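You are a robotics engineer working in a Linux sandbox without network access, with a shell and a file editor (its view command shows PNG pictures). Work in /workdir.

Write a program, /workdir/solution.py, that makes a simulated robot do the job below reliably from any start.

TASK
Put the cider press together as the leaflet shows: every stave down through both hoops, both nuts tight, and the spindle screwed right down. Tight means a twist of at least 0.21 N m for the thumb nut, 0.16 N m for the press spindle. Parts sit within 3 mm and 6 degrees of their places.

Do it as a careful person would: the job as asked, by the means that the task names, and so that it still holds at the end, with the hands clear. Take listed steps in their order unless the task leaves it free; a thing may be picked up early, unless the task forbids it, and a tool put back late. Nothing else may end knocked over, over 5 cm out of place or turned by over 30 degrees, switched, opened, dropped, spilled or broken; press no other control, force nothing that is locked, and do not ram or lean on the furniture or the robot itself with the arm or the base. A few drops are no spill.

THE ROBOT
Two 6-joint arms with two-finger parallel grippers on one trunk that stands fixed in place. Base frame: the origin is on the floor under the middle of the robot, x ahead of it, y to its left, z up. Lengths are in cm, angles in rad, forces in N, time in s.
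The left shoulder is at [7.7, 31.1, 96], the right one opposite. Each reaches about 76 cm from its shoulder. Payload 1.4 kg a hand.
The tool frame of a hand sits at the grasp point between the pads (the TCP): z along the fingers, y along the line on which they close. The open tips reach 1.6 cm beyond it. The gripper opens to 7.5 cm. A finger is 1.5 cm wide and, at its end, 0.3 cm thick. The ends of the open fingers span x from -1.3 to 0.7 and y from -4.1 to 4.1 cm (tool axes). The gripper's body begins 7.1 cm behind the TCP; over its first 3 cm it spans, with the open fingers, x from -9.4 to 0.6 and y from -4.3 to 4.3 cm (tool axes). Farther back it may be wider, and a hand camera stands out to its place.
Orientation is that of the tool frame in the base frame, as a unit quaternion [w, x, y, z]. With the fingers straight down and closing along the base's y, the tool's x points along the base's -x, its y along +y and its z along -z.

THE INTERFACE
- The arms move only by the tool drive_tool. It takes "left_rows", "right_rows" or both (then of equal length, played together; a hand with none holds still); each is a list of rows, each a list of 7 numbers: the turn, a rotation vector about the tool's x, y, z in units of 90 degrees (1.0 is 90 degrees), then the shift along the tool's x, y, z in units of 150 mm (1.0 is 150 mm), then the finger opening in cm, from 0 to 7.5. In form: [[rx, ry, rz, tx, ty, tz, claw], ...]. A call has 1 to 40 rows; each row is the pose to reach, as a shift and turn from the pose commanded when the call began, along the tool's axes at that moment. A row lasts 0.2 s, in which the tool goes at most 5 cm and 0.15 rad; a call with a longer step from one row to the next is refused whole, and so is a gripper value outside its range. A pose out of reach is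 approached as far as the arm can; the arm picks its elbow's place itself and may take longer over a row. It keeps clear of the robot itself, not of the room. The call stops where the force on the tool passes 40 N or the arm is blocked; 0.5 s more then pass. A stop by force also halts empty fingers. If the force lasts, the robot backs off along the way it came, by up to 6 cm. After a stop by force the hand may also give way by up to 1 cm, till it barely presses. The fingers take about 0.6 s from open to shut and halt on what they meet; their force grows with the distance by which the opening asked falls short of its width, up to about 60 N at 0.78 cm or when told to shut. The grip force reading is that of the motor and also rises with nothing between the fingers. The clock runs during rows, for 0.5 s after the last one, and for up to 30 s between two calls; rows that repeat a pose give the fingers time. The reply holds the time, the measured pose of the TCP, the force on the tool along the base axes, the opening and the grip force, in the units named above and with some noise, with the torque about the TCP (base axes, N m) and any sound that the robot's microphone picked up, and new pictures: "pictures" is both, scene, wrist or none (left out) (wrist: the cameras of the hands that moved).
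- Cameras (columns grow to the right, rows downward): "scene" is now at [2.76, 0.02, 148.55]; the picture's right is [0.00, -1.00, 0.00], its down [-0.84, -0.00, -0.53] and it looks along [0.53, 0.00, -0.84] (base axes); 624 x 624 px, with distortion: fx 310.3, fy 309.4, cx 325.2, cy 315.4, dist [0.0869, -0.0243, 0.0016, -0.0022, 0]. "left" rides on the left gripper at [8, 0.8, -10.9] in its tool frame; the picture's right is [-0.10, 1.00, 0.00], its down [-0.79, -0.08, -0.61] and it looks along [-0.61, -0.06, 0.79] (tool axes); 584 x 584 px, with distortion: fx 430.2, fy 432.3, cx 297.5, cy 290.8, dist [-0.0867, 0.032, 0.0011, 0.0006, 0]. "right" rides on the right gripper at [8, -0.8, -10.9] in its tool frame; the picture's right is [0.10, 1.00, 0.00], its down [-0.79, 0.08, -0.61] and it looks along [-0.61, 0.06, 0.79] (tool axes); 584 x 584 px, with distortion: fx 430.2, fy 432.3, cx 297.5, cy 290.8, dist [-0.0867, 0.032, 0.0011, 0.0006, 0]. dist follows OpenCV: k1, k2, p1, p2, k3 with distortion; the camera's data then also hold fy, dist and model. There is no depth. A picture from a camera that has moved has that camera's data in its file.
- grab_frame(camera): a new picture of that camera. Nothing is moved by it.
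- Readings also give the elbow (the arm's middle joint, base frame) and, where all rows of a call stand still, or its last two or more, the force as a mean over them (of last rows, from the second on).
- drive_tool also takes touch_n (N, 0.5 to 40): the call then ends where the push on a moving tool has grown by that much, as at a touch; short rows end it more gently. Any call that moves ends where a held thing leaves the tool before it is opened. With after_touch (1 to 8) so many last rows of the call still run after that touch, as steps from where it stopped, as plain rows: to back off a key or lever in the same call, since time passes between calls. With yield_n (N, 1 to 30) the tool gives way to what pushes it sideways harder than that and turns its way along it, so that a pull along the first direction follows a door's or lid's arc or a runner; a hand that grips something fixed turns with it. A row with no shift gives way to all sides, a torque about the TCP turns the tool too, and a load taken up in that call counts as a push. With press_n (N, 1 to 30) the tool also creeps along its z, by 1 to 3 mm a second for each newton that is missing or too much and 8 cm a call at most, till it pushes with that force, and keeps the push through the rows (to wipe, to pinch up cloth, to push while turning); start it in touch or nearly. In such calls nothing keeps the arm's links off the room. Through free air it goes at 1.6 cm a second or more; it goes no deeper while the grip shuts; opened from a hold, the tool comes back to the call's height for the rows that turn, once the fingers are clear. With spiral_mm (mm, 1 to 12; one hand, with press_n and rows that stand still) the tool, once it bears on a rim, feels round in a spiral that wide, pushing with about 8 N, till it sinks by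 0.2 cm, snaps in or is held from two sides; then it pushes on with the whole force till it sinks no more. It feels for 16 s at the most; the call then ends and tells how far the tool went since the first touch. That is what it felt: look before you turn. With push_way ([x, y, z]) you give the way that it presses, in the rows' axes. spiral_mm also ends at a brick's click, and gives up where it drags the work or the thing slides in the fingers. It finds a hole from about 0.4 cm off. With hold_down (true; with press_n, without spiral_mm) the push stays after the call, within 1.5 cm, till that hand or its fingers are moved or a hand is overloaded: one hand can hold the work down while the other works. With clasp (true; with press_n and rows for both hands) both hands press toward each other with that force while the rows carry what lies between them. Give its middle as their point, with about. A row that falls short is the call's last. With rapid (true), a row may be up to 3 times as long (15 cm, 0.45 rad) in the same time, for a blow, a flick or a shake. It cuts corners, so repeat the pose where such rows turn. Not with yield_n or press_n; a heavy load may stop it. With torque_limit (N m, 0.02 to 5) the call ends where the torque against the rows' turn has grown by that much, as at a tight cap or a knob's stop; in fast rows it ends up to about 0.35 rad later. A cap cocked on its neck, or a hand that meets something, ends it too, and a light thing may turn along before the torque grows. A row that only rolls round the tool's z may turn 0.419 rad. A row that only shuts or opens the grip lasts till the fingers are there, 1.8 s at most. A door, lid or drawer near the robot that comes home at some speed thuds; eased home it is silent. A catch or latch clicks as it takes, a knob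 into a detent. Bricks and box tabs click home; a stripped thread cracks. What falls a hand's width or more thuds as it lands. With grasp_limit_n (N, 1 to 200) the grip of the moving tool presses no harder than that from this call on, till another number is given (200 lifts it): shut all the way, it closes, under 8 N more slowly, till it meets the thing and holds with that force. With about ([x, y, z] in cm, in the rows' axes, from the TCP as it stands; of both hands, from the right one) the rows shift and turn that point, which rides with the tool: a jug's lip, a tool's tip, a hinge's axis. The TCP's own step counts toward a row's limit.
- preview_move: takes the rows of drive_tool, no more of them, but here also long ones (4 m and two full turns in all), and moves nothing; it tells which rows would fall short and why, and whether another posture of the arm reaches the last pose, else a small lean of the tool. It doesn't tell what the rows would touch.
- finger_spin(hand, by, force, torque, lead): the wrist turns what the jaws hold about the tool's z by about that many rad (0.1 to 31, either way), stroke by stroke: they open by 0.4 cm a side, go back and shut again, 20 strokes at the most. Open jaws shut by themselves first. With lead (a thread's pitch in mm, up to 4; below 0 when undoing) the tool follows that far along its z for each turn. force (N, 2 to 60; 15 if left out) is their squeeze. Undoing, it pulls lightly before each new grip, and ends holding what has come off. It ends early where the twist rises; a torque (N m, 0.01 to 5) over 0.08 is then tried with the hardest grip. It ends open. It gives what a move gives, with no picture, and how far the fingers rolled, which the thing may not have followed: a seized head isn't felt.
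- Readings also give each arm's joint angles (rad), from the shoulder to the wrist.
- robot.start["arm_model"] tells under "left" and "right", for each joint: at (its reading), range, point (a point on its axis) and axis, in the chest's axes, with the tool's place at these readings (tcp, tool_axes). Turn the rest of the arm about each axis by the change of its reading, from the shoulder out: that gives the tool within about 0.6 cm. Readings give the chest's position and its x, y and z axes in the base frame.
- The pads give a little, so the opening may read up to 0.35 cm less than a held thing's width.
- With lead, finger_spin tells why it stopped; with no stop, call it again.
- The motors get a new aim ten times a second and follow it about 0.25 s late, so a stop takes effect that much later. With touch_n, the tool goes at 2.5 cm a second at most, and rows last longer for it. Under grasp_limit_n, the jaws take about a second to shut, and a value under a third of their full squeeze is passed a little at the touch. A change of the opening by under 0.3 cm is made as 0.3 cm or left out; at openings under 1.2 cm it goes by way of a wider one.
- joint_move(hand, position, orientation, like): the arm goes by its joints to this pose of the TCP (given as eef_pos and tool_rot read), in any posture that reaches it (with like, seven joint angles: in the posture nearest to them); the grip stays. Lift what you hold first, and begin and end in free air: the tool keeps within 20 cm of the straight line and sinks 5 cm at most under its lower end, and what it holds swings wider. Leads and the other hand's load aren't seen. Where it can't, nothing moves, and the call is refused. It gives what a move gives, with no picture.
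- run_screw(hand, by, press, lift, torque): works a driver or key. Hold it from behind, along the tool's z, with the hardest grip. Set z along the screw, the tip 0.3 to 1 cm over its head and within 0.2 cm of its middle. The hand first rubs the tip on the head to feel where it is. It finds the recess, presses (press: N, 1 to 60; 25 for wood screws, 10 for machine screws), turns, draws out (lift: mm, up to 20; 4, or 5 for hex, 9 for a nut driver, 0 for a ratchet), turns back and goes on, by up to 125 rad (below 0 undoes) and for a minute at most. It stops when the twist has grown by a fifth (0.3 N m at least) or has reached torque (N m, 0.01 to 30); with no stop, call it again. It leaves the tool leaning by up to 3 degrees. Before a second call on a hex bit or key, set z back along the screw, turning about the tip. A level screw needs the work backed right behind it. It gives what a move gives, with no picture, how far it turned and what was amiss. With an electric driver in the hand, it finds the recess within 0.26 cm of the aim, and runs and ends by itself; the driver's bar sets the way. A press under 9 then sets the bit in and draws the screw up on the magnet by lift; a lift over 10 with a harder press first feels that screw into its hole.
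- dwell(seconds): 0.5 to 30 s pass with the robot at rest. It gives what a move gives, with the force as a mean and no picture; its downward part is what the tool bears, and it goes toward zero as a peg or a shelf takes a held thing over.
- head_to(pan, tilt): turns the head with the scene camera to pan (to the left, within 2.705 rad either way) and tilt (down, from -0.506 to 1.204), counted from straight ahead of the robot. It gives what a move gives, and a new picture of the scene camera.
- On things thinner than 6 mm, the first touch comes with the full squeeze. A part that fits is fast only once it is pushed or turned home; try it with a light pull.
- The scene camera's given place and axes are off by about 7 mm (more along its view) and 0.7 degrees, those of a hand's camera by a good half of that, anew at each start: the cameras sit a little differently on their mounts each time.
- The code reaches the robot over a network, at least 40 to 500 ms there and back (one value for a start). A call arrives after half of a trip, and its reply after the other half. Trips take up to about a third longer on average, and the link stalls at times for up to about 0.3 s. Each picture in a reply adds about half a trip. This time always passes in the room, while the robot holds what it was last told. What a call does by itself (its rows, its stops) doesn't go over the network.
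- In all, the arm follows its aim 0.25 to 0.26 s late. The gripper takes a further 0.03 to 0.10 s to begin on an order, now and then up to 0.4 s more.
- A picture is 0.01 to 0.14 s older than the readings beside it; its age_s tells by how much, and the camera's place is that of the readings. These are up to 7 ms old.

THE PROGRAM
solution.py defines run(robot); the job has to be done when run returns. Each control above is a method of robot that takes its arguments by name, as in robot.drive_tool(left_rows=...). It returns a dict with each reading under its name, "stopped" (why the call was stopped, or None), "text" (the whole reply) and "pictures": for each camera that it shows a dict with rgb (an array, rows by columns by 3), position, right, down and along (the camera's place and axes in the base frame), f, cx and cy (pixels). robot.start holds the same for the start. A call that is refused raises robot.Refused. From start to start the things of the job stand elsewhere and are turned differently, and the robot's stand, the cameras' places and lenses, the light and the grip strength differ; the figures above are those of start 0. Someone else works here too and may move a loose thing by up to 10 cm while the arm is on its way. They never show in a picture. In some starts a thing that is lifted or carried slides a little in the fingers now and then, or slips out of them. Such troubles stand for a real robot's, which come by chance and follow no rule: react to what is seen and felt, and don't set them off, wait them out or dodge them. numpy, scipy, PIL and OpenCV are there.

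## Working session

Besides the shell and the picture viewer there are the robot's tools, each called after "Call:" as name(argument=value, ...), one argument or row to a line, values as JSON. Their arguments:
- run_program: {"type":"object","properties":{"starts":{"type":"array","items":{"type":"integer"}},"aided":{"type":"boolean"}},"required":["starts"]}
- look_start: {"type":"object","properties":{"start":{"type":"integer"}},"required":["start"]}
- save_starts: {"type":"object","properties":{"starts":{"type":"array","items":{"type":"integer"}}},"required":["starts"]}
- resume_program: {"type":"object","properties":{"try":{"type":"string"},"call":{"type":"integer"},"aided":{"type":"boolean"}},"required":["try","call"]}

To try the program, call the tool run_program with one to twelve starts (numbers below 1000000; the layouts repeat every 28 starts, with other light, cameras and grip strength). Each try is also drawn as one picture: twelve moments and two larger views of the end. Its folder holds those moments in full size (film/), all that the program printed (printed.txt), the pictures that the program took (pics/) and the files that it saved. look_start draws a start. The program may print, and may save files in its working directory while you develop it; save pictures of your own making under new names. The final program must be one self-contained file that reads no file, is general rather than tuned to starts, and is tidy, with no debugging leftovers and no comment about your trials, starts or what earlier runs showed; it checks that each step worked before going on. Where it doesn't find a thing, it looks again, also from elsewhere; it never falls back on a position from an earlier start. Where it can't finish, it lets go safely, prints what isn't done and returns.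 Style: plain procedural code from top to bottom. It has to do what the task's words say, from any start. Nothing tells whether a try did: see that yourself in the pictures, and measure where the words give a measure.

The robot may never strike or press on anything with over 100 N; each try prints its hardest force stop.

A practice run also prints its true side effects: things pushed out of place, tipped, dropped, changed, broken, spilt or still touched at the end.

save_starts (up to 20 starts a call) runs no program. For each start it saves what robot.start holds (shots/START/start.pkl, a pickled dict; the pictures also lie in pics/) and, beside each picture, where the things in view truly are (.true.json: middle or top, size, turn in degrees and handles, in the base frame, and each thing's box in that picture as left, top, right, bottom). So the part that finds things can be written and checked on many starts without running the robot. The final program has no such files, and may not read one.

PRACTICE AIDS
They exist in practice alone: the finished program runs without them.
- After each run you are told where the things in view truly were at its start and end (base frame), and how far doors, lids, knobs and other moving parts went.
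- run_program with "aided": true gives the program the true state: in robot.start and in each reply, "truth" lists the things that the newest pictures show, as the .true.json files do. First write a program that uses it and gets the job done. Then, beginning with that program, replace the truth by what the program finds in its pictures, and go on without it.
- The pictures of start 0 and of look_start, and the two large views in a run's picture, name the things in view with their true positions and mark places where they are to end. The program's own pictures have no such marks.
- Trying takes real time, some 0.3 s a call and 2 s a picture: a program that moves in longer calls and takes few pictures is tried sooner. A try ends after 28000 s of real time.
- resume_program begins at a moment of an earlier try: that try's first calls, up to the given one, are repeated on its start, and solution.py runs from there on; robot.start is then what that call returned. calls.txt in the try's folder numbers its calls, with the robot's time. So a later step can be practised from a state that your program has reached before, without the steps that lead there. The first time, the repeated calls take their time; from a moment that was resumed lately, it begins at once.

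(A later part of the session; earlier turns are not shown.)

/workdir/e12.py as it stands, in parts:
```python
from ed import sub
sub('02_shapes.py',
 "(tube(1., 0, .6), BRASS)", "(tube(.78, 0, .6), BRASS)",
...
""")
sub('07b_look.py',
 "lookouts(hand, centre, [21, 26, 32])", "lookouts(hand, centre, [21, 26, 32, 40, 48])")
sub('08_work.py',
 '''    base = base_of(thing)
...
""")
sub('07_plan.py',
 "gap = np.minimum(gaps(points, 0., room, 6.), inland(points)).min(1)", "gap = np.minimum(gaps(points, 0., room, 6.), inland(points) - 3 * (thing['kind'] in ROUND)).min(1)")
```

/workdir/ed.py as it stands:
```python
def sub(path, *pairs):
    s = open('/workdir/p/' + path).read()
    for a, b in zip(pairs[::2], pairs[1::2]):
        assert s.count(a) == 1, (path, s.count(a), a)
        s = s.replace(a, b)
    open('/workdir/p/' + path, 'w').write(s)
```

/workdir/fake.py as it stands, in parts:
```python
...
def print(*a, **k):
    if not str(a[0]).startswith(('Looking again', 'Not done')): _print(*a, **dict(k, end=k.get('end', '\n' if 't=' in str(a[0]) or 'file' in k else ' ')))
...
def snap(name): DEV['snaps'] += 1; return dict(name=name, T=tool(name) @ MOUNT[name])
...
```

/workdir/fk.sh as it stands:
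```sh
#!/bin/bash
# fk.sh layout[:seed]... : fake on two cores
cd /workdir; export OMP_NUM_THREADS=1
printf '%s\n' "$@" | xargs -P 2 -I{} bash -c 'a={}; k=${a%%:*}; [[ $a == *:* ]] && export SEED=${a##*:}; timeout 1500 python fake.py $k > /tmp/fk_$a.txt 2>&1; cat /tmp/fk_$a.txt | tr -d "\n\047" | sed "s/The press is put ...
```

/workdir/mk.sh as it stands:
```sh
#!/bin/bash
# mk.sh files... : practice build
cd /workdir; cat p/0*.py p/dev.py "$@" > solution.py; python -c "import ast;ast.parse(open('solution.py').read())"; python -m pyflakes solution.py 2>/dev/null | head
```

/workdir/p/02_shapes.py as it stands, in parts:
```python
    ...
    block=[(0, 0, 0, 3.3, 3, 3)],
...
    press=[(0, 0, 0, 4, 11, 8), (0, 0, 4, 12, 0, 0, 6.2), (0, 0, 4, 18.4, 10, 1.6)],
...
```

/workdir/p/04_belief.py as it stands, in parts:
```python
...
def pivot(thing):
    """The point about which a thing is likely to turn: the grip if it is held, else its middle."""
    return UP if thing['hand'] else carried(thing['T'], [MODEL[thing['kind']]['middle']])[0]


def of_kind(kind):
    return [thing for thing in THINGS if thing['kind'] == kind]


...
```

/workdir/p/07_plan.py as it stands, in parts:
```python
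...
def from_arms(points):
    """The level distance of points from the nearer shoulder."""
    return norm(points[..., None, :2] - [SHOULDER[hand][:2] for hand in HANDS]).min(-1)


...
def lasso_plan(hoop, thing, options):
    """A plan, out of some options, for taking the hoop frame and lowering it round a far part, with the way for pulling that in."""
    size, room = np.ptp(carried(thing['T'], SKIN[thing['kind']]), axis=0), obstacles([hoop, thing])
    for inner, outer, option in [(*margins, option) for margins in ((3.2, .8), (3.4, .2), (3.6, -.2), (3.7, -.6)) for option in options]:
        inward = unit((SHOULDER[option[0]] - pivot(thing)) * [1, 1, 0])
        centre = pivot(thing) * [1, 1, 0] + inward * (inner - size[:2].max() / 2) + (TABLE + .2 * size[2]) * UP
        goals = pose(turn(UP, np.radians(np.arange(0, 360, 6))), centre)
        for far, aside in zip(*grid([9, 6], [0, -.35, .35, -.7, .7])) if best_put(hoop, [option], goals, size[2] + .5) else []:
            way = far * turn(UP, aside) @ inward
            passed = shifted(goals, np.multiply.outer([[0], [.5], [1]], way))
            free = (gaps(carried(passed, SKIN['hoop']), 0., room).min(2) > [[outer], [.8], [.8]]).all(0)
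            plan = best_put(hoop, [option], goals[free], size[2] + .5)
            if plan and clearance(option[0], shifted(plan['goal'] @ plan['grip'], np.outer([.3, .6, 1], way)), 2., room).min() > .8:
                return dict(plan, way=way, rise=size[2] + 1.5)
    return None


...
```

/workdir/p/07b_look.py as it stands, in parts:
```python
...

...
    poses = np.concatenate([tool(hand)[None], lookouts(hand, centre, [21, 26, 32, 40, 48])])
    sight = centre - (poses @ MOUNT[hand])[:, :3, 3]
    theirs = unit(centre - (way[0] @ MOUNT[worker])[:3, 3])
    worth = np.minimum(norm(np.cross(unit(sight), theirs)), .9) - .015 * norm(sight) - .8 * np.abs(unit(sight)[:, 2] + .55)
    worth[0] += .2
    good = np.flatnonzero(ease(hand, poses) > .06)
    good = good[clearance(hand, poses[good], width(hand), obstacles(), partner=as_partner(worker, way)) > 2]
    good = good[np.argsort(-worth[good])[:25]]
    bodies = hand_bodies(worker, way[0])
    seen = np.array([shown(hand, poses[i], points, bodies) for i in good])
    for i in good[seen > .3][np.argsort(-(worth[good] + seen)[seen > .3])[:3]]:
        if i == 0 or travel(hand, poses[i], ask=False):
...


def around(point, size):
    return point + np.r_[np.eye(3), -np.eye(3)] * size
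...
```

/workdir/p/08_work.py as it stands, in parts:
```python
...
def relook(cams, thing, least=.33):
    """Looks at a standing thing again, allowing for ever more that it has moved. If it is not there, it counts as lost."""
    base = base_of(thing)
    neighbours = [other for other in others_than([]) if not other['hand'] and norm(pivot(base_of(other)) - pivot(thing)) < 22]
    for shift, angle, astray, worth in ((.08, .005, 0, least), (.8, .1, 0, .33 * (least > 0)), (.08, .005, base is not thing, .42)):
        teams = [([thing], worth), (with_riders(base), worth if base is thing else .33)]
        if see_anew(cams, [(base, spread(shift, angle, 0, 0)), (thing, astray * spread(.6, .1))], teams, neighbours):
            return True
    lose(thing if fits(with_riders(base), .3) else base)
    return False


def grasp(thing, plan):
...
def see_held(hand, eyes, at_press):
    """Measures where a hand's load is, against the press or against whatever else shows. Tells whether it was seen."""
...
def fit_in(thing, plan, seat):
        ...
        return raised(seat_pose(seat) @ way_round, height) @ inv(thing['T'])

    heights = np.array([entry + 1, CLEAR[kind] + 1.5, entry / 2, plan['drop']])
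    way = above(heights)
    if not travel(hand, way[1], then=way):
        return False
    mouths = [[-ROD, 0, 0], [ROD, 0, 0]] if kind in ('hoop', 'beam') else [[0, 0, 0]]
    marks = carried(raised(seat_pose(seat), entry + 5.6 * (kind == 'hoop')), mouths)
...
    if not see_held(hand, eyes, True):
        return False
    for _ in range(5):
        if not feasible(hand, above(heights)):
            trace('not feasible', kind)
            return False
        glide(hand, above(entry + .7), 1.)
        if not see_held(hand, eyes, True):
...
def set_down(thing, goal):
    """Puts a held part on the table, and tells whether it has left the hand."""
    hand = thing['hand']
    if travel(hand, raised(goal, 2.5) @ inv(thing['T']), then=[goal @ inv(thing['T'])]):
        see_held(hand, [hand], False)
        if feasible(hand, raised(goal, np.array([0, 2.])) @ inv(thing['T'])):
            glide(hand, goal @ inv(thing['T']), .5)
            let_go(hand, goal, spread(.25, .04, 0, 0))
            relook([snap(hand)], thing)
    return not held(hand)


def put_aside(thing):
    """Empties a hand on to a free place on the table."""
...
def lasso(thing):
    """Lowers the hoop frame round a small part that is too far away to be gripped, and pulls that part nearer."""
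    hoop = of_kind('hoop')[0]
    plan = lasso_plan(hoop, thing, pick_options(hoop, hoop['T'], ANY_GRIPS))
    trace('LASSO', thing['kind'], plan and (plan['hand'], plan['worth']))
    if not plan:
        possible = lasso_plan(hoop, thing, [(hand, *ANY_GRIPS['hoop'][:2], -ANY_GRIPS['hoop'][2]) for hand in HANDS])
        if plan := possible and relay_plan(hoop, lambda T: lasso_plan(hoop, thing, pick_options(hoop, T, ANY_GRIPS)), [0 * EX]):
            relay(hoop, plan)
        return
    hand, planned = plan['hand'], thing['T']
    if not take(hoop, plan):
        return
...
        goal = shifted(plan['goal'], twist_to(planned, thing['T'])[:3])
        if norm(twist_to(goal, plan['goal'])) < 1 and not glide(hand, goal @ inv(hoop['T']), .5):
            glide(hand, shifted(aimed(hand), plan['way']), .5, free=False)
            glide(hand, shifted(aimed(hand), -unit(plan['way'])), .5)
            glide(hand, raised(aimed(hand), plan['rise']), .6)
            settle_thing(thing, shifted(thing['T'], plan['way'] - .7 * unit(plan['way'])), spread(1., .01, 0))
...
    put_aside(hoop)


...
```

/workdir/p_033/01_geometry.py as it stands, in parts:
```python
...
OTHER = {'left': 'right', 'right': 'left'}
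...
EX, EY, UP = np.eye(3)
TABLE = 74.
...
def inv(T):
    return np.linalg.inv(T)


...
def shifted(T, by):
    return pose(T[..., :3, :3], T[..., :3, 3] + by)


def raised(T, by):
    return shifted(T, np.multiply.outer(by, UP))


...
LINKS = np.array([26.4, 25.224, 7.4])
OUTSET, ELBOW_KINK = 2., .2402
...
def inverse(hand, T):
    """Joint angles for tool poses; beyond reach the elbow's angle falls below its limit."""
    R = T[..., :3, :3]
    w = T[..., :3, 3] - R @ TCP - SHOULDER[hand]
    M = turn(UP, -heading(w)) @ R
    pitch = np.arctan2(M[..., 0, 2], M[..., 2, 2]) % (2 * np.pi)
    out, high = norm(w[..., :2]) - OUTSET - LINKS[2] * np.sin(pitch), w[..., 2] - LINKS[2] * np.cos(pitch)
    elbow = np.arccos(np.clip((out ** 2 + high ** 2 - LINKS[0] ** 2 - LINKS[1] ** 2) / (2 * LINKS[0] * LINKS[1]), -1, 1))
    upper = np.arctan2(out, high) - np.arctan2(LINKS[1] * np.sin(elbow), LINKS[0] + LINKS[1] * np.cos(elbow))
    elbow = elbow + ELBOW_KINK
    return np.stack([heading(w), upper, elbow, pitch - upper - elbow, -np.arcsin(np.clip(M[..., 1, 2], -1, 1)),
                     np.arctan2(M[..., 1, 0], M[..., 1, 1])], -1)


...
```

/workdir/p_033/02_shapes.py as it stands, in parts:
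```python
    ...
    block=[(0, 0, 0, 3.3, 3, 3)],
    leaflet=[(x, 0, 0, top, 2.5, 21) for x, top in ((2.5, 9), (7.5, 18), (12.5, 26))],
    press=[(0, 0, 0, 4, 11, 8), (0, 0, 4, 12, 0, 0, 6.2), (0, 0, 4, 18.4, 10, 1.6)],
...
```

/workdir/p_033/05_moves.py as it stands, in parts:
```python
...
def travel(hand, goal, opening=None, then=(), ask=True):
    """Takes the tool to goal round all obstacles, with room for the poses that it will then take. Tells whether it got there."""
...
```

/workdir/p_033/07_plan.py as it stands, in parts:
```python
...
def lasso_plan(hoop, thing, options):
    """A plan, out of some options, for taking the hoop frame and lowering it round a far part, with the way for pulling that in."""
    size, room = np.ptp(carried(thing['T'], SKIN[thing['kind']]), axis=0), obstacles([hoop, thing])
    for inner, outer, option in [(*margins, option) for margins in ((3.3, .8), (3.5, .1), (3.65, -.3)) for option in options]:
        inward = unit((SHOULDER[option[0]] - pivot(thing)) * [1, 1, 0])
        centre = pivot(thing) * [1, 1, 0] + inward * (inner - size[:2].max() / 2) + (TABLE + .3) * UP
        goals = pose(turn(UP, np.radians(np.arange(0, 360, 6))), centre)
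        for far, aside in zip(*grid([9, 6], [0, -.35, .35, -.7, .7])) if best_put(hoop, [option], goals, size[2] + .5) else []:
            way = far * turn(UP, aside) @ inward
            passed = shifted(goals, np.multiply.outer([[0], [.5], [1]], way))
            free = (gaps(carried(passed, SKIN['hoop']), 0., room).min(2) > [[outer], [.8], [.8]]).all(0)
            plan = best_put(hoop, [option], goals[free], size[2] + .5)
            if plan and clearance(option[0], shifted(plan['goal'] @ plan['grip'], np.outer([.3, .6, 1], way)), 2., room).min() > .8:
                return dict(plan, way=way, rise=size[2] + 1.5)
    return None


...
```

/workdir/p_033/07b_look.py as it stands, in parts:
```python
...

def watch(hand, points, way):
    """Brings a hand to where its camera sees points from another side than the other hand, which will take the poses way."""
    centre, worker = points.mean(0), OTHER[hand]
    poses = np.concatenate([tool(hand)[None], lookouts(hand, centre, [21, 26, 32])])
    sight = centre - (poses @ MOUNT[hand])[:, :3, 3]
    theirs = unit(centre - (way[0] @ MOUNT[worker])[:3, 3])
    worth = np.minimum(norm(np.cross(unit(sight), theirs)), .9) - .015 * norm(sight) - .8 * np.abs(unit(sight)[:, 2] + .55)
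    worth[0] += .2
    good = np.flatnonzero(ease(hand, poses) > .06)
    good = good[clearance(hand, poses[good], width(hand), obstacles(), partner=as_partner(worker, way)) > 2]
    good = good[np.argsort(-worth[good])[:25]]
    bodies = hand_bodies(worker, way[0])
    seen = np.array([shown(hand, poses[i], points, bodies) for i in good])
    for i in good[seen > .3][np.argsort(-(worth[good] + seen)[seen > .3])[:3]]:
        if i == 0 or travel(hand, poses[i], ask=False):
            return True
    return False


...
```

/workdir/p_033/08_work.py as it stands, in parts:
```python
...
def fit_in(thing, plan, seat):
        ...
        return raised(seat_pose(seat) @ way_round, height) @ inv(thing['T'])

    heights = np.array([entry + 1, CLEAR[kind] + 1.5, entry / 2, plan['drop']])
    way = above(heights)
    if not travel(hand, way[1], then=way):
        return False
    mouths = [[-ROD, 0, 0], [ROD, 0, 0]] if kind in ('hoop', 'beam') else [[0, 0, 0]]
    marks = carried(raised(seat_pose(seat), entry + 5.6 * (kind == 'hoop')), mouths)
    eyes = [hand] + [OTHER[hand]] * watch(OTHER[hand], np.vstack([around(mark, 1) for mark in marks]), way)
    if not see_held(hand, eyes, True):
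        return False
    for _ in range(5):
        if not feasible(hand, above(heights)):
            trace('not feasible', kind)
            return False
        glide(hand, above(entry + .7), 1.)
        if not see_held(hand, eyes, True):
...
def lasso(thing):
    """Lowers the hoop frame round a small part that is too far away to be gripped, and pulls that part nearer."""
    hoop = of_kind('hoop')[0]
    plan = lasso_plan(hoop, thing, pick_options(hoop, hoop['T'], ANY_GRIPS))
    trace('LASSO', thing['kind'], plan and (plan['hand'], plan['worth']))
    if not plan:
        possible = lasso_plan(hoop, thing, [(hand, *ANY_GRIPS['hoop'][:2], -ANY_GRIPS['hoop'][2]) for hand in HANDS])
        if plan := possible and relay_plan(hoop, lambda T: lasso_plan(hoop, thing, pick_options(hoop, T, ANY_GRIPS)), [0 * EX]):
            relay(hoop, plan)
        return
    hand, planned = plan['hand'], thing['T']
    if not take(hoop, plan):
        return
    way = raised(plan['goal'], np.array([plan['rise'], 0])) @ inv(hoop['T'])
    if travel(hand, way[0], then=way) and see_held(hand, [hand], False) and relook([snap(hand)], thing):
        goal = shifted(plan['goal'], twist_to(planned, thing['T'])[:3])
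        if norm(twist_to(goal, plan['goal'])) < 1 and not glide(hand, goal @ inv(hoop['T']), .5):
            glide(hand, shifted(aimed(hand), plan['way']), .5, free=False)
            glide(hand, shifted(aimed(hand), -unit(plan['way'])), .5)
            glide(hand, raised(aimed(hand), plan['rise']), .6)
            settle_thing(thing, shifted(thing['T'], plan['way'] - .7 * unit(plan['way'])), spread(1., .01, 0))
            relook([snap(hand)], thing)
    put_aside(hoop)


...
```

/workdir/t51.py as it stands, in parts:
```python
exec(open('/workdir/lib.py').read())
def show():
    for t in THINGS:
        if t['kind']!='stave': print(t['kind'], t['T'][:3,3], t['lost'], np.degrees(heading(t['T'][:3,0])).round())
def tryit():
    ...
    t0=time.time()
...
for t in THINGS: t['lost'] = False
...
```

View /workdir/v/a.png

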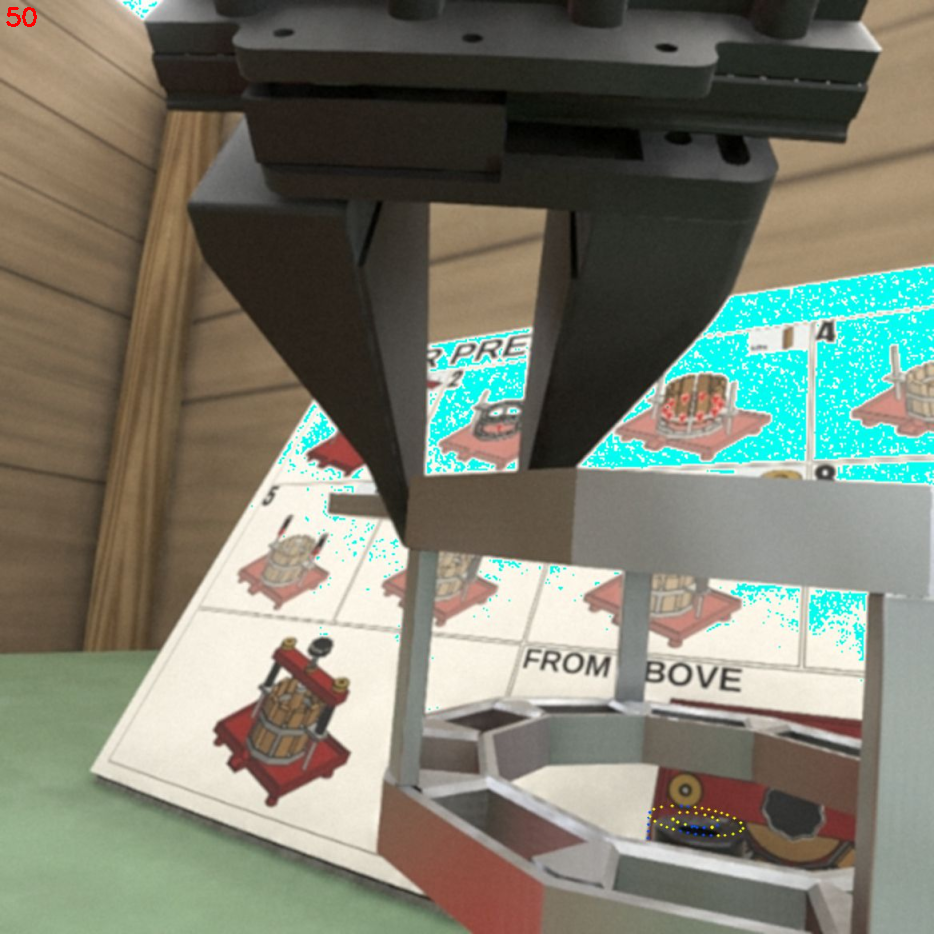

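```bash
cd /workdir && cat > e13.py <<'EOF'
from ed import sub
sub('02_shapes.py',
 "leaflet=[(x, 0, 0, top, 2.5, 21) for x, top in ((2.5, 9), (7.5, 18), (12.5, 26))],",
 "leaflet=[((x + 15) / 2, 0, 0, top, (15 - x) / 2, 21) for x, top in ((0, .6), (.45, 9), (5, 18), (10, 26))],")
sub('07_plan.py',
 "((3.3, .8), (3.5, .1), (3.65, -.3))", "((3.2, .8), (3.4, .2), (3.6, -.2), (3.7, -.6))",
 "(TABLE + .3) * UP", "(TABLE + .2 * size[2]) * UP")
sub('08_work.py',
 """    way = raised(plan['goal'], np.array([plan['rise'], 0])) @ inv(hoop['T'])
    if travel(hand, way[0], then=way) and see_held(hand, [hand], False) and relook([snap(hand)], thing, .17):
""",
 """    way = shifted(plan['goal'], np.array([plan['rise'] * UP, 0 * UP, plan['way']])) @ inv(hoop['T'])
    eyes = travel(hand, way[0], then=way) and eyes_on(hand, around(pivot(thing), 2), way)
    if eyes and see_held(hand, eyes, False) and relook([snap(eye) for eye in eyes], thing, .2):
""",
 """            relook([snap(hand)], thing)
    put_aside(hoop)""",
 """            relook([snap(eye) for eye in eyes], thing)
    put_aside(hoop)""",
 "eyes = [hand] + [OTHER[hand]] * watch(OTHER[hand], np.vstack([around(mark, 1) for mark in marks]), way)",
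 "eyes = eyes_on(hand, np.vstack([around(mark, 1) for mark in marks]), way)")
sub('07b_look.py',
 '''def watch(hand, points, way):
    """Brings a hand to where its camera sees points from another side than the other hand, which will take the poses way."""
    centre, worker = points.mean(0), OTHER[hand]
''',
 '''def eyes_on(worker, points, way):
    """The cameras that see some points while a hand takes the poses way: its own and, if that can be brought round, the other's."""
    centre, hand = points.mean(0), OTHER[worker]
''',
 """            return True
    return False


def around""",
 """            return [worker, hand]
    return [worker]


def around""")
EOF
python e13.py && ./mk.sh && grep -n "watch\|relook\|see_held" fake.py | head; cat >> t51.py <<'EOF'
thing = max(of_kind('sleeve'), key=lambda t: from_arms(pivot(t)))
for x in (79.64, 79.9, 80.2):
    thing['T'][0,3] = x; print(x); tryit()
EOF
OMP_NUM_THREADS=1 python t51.py 2>&1 | tail -20
```

```text
nut [50.11 -23.95 74.00] False 0.0
[('right', 71)]
('right', np.float64(0.29898651052219005)) 1.070711612701416
('right', np.float64(0.4035637381660324), array([-8.76, -2.05, 0.00]), array([76.97, -13.36, 75.12])) 2.1643383502960205
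pick -0.004869147553322482
79.64
[('right', 71)]
('right', np.float64(0.23227820291544807)) 0.629791259765625
('right', np.float64(0.3976618441361033), array([-8.76, -2.05, 0.00]), array([77.30, -13.36, 75.12])) 1.6765673160552979
pick -0.007737758851982711
79.9
[('right', 71)]
None 0.02635812759399414
('right', np.float64(0.3873661880962356), array([-8.77, -2.04, 0.00]), array([77.37, -13.41, 75.12])) 1.750581979751587
pick -0.005583889291848186
80.2
[('right', 71)]
None 0.02667689323425293
('right', np.float64(0.32827589250056965), array([-8.77, -2.03, 0.00]), array([77.67, -13.40, 75.12])) 1.7729275226593018
pick -0.014464982257109592
```

```bash
cd /workdir && cat > e14.py <<'EOF'
from ed import sub
sub('01_geometry.py',
 """    elbow = np.arccos(np.clip((out ** 2 + high ** 2 - LINKS[0] ** 2 - LINKS[1] ** 2) / (2 * LINKS[0] * LINKS[1]), -1, 1))
""",
 """    stretch = (out ** 2 + high ** 2 - LINKS[0] ** 2 - LINKS[1] ** 2) / (2 * LINKS[0] * LINKS[1])
    elbow = np.arccos(np.clip(stretch, -1, 1))
""",
 "    elbow = elbow + ELBOW_KINK\n", "    elbow = elbow + ELBOW_KINK - np.clip(10 * (stretch - 1), 0, .2)\n")
EOF
python e14.py && ./mk.sh && OMP_NUM_THREADS=1 python t51.py 2>&1 | grep pick; timeout 550 ./fk.sh 4:1 10:2 14:1 17:1 21:2 23:1
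```

```text
pick -0.011614196342046156
pick -0.004869147553322482
pick -0.007737758851982711
pick -0.005583889291848186
pick -0.014464982257109592
4 1 OK    t=1190 calls=438 pics=248 cpu=142 awk 6.6 drags 4 relays [plunger, beam, spindle] minworth -0.00 drops [1.2, 1.2, 0.6, 1.2] strokes [160, 150, 170, 120] 
10 2 OK    t=1258 calls=444 pics=247 cpu=151 awk 7.9 drags 3 relays [plunger, spindle, sleeve, nut, beam] minworth 0.45 drops [1.8, 0.6, 1.2] strokes [200, 140, 200, 140] 
17 1 OK    t=1179 calls=452 pics=243 cpu=78 awk 11.6 drags 3 relays [stave, beam] minworth 0.44 drops [1.8, 0.6, 1.8, 1.2] strokes [60, 170, 60, 110] 
14 1 OK    t=1239 calls=451 pics=254 cpu=149 awk 13.7 drags 4 lasso 1 relays [plunger, sleeve, spindle, beam] minworth 0.04 drops [0.6, 1.8, 1.8, 1.2, 0.6] strokes [140, 200, 140, 150] 
23 1 OK    t=1042 calls=368 pics=223 cpu=59 awk 0.0 drags 1 relays [beam] minworth 0.30 drops [1.8] strokes [150, 200, 160, 150] 
21 2 OK    t=1146 calls=413 pics=236 cpu=124 awk 9.7 drags 3 relays [sleeve, beam] minworth 0.45 drops [1.8, 1.2, 0.6, 1.8] strokes [130, 190, 130, 140] 
```

```bash
cd /workdir && ./mk.sh && rm -rf p_034 && cp -r p p_034
```

```text
(no output)
```

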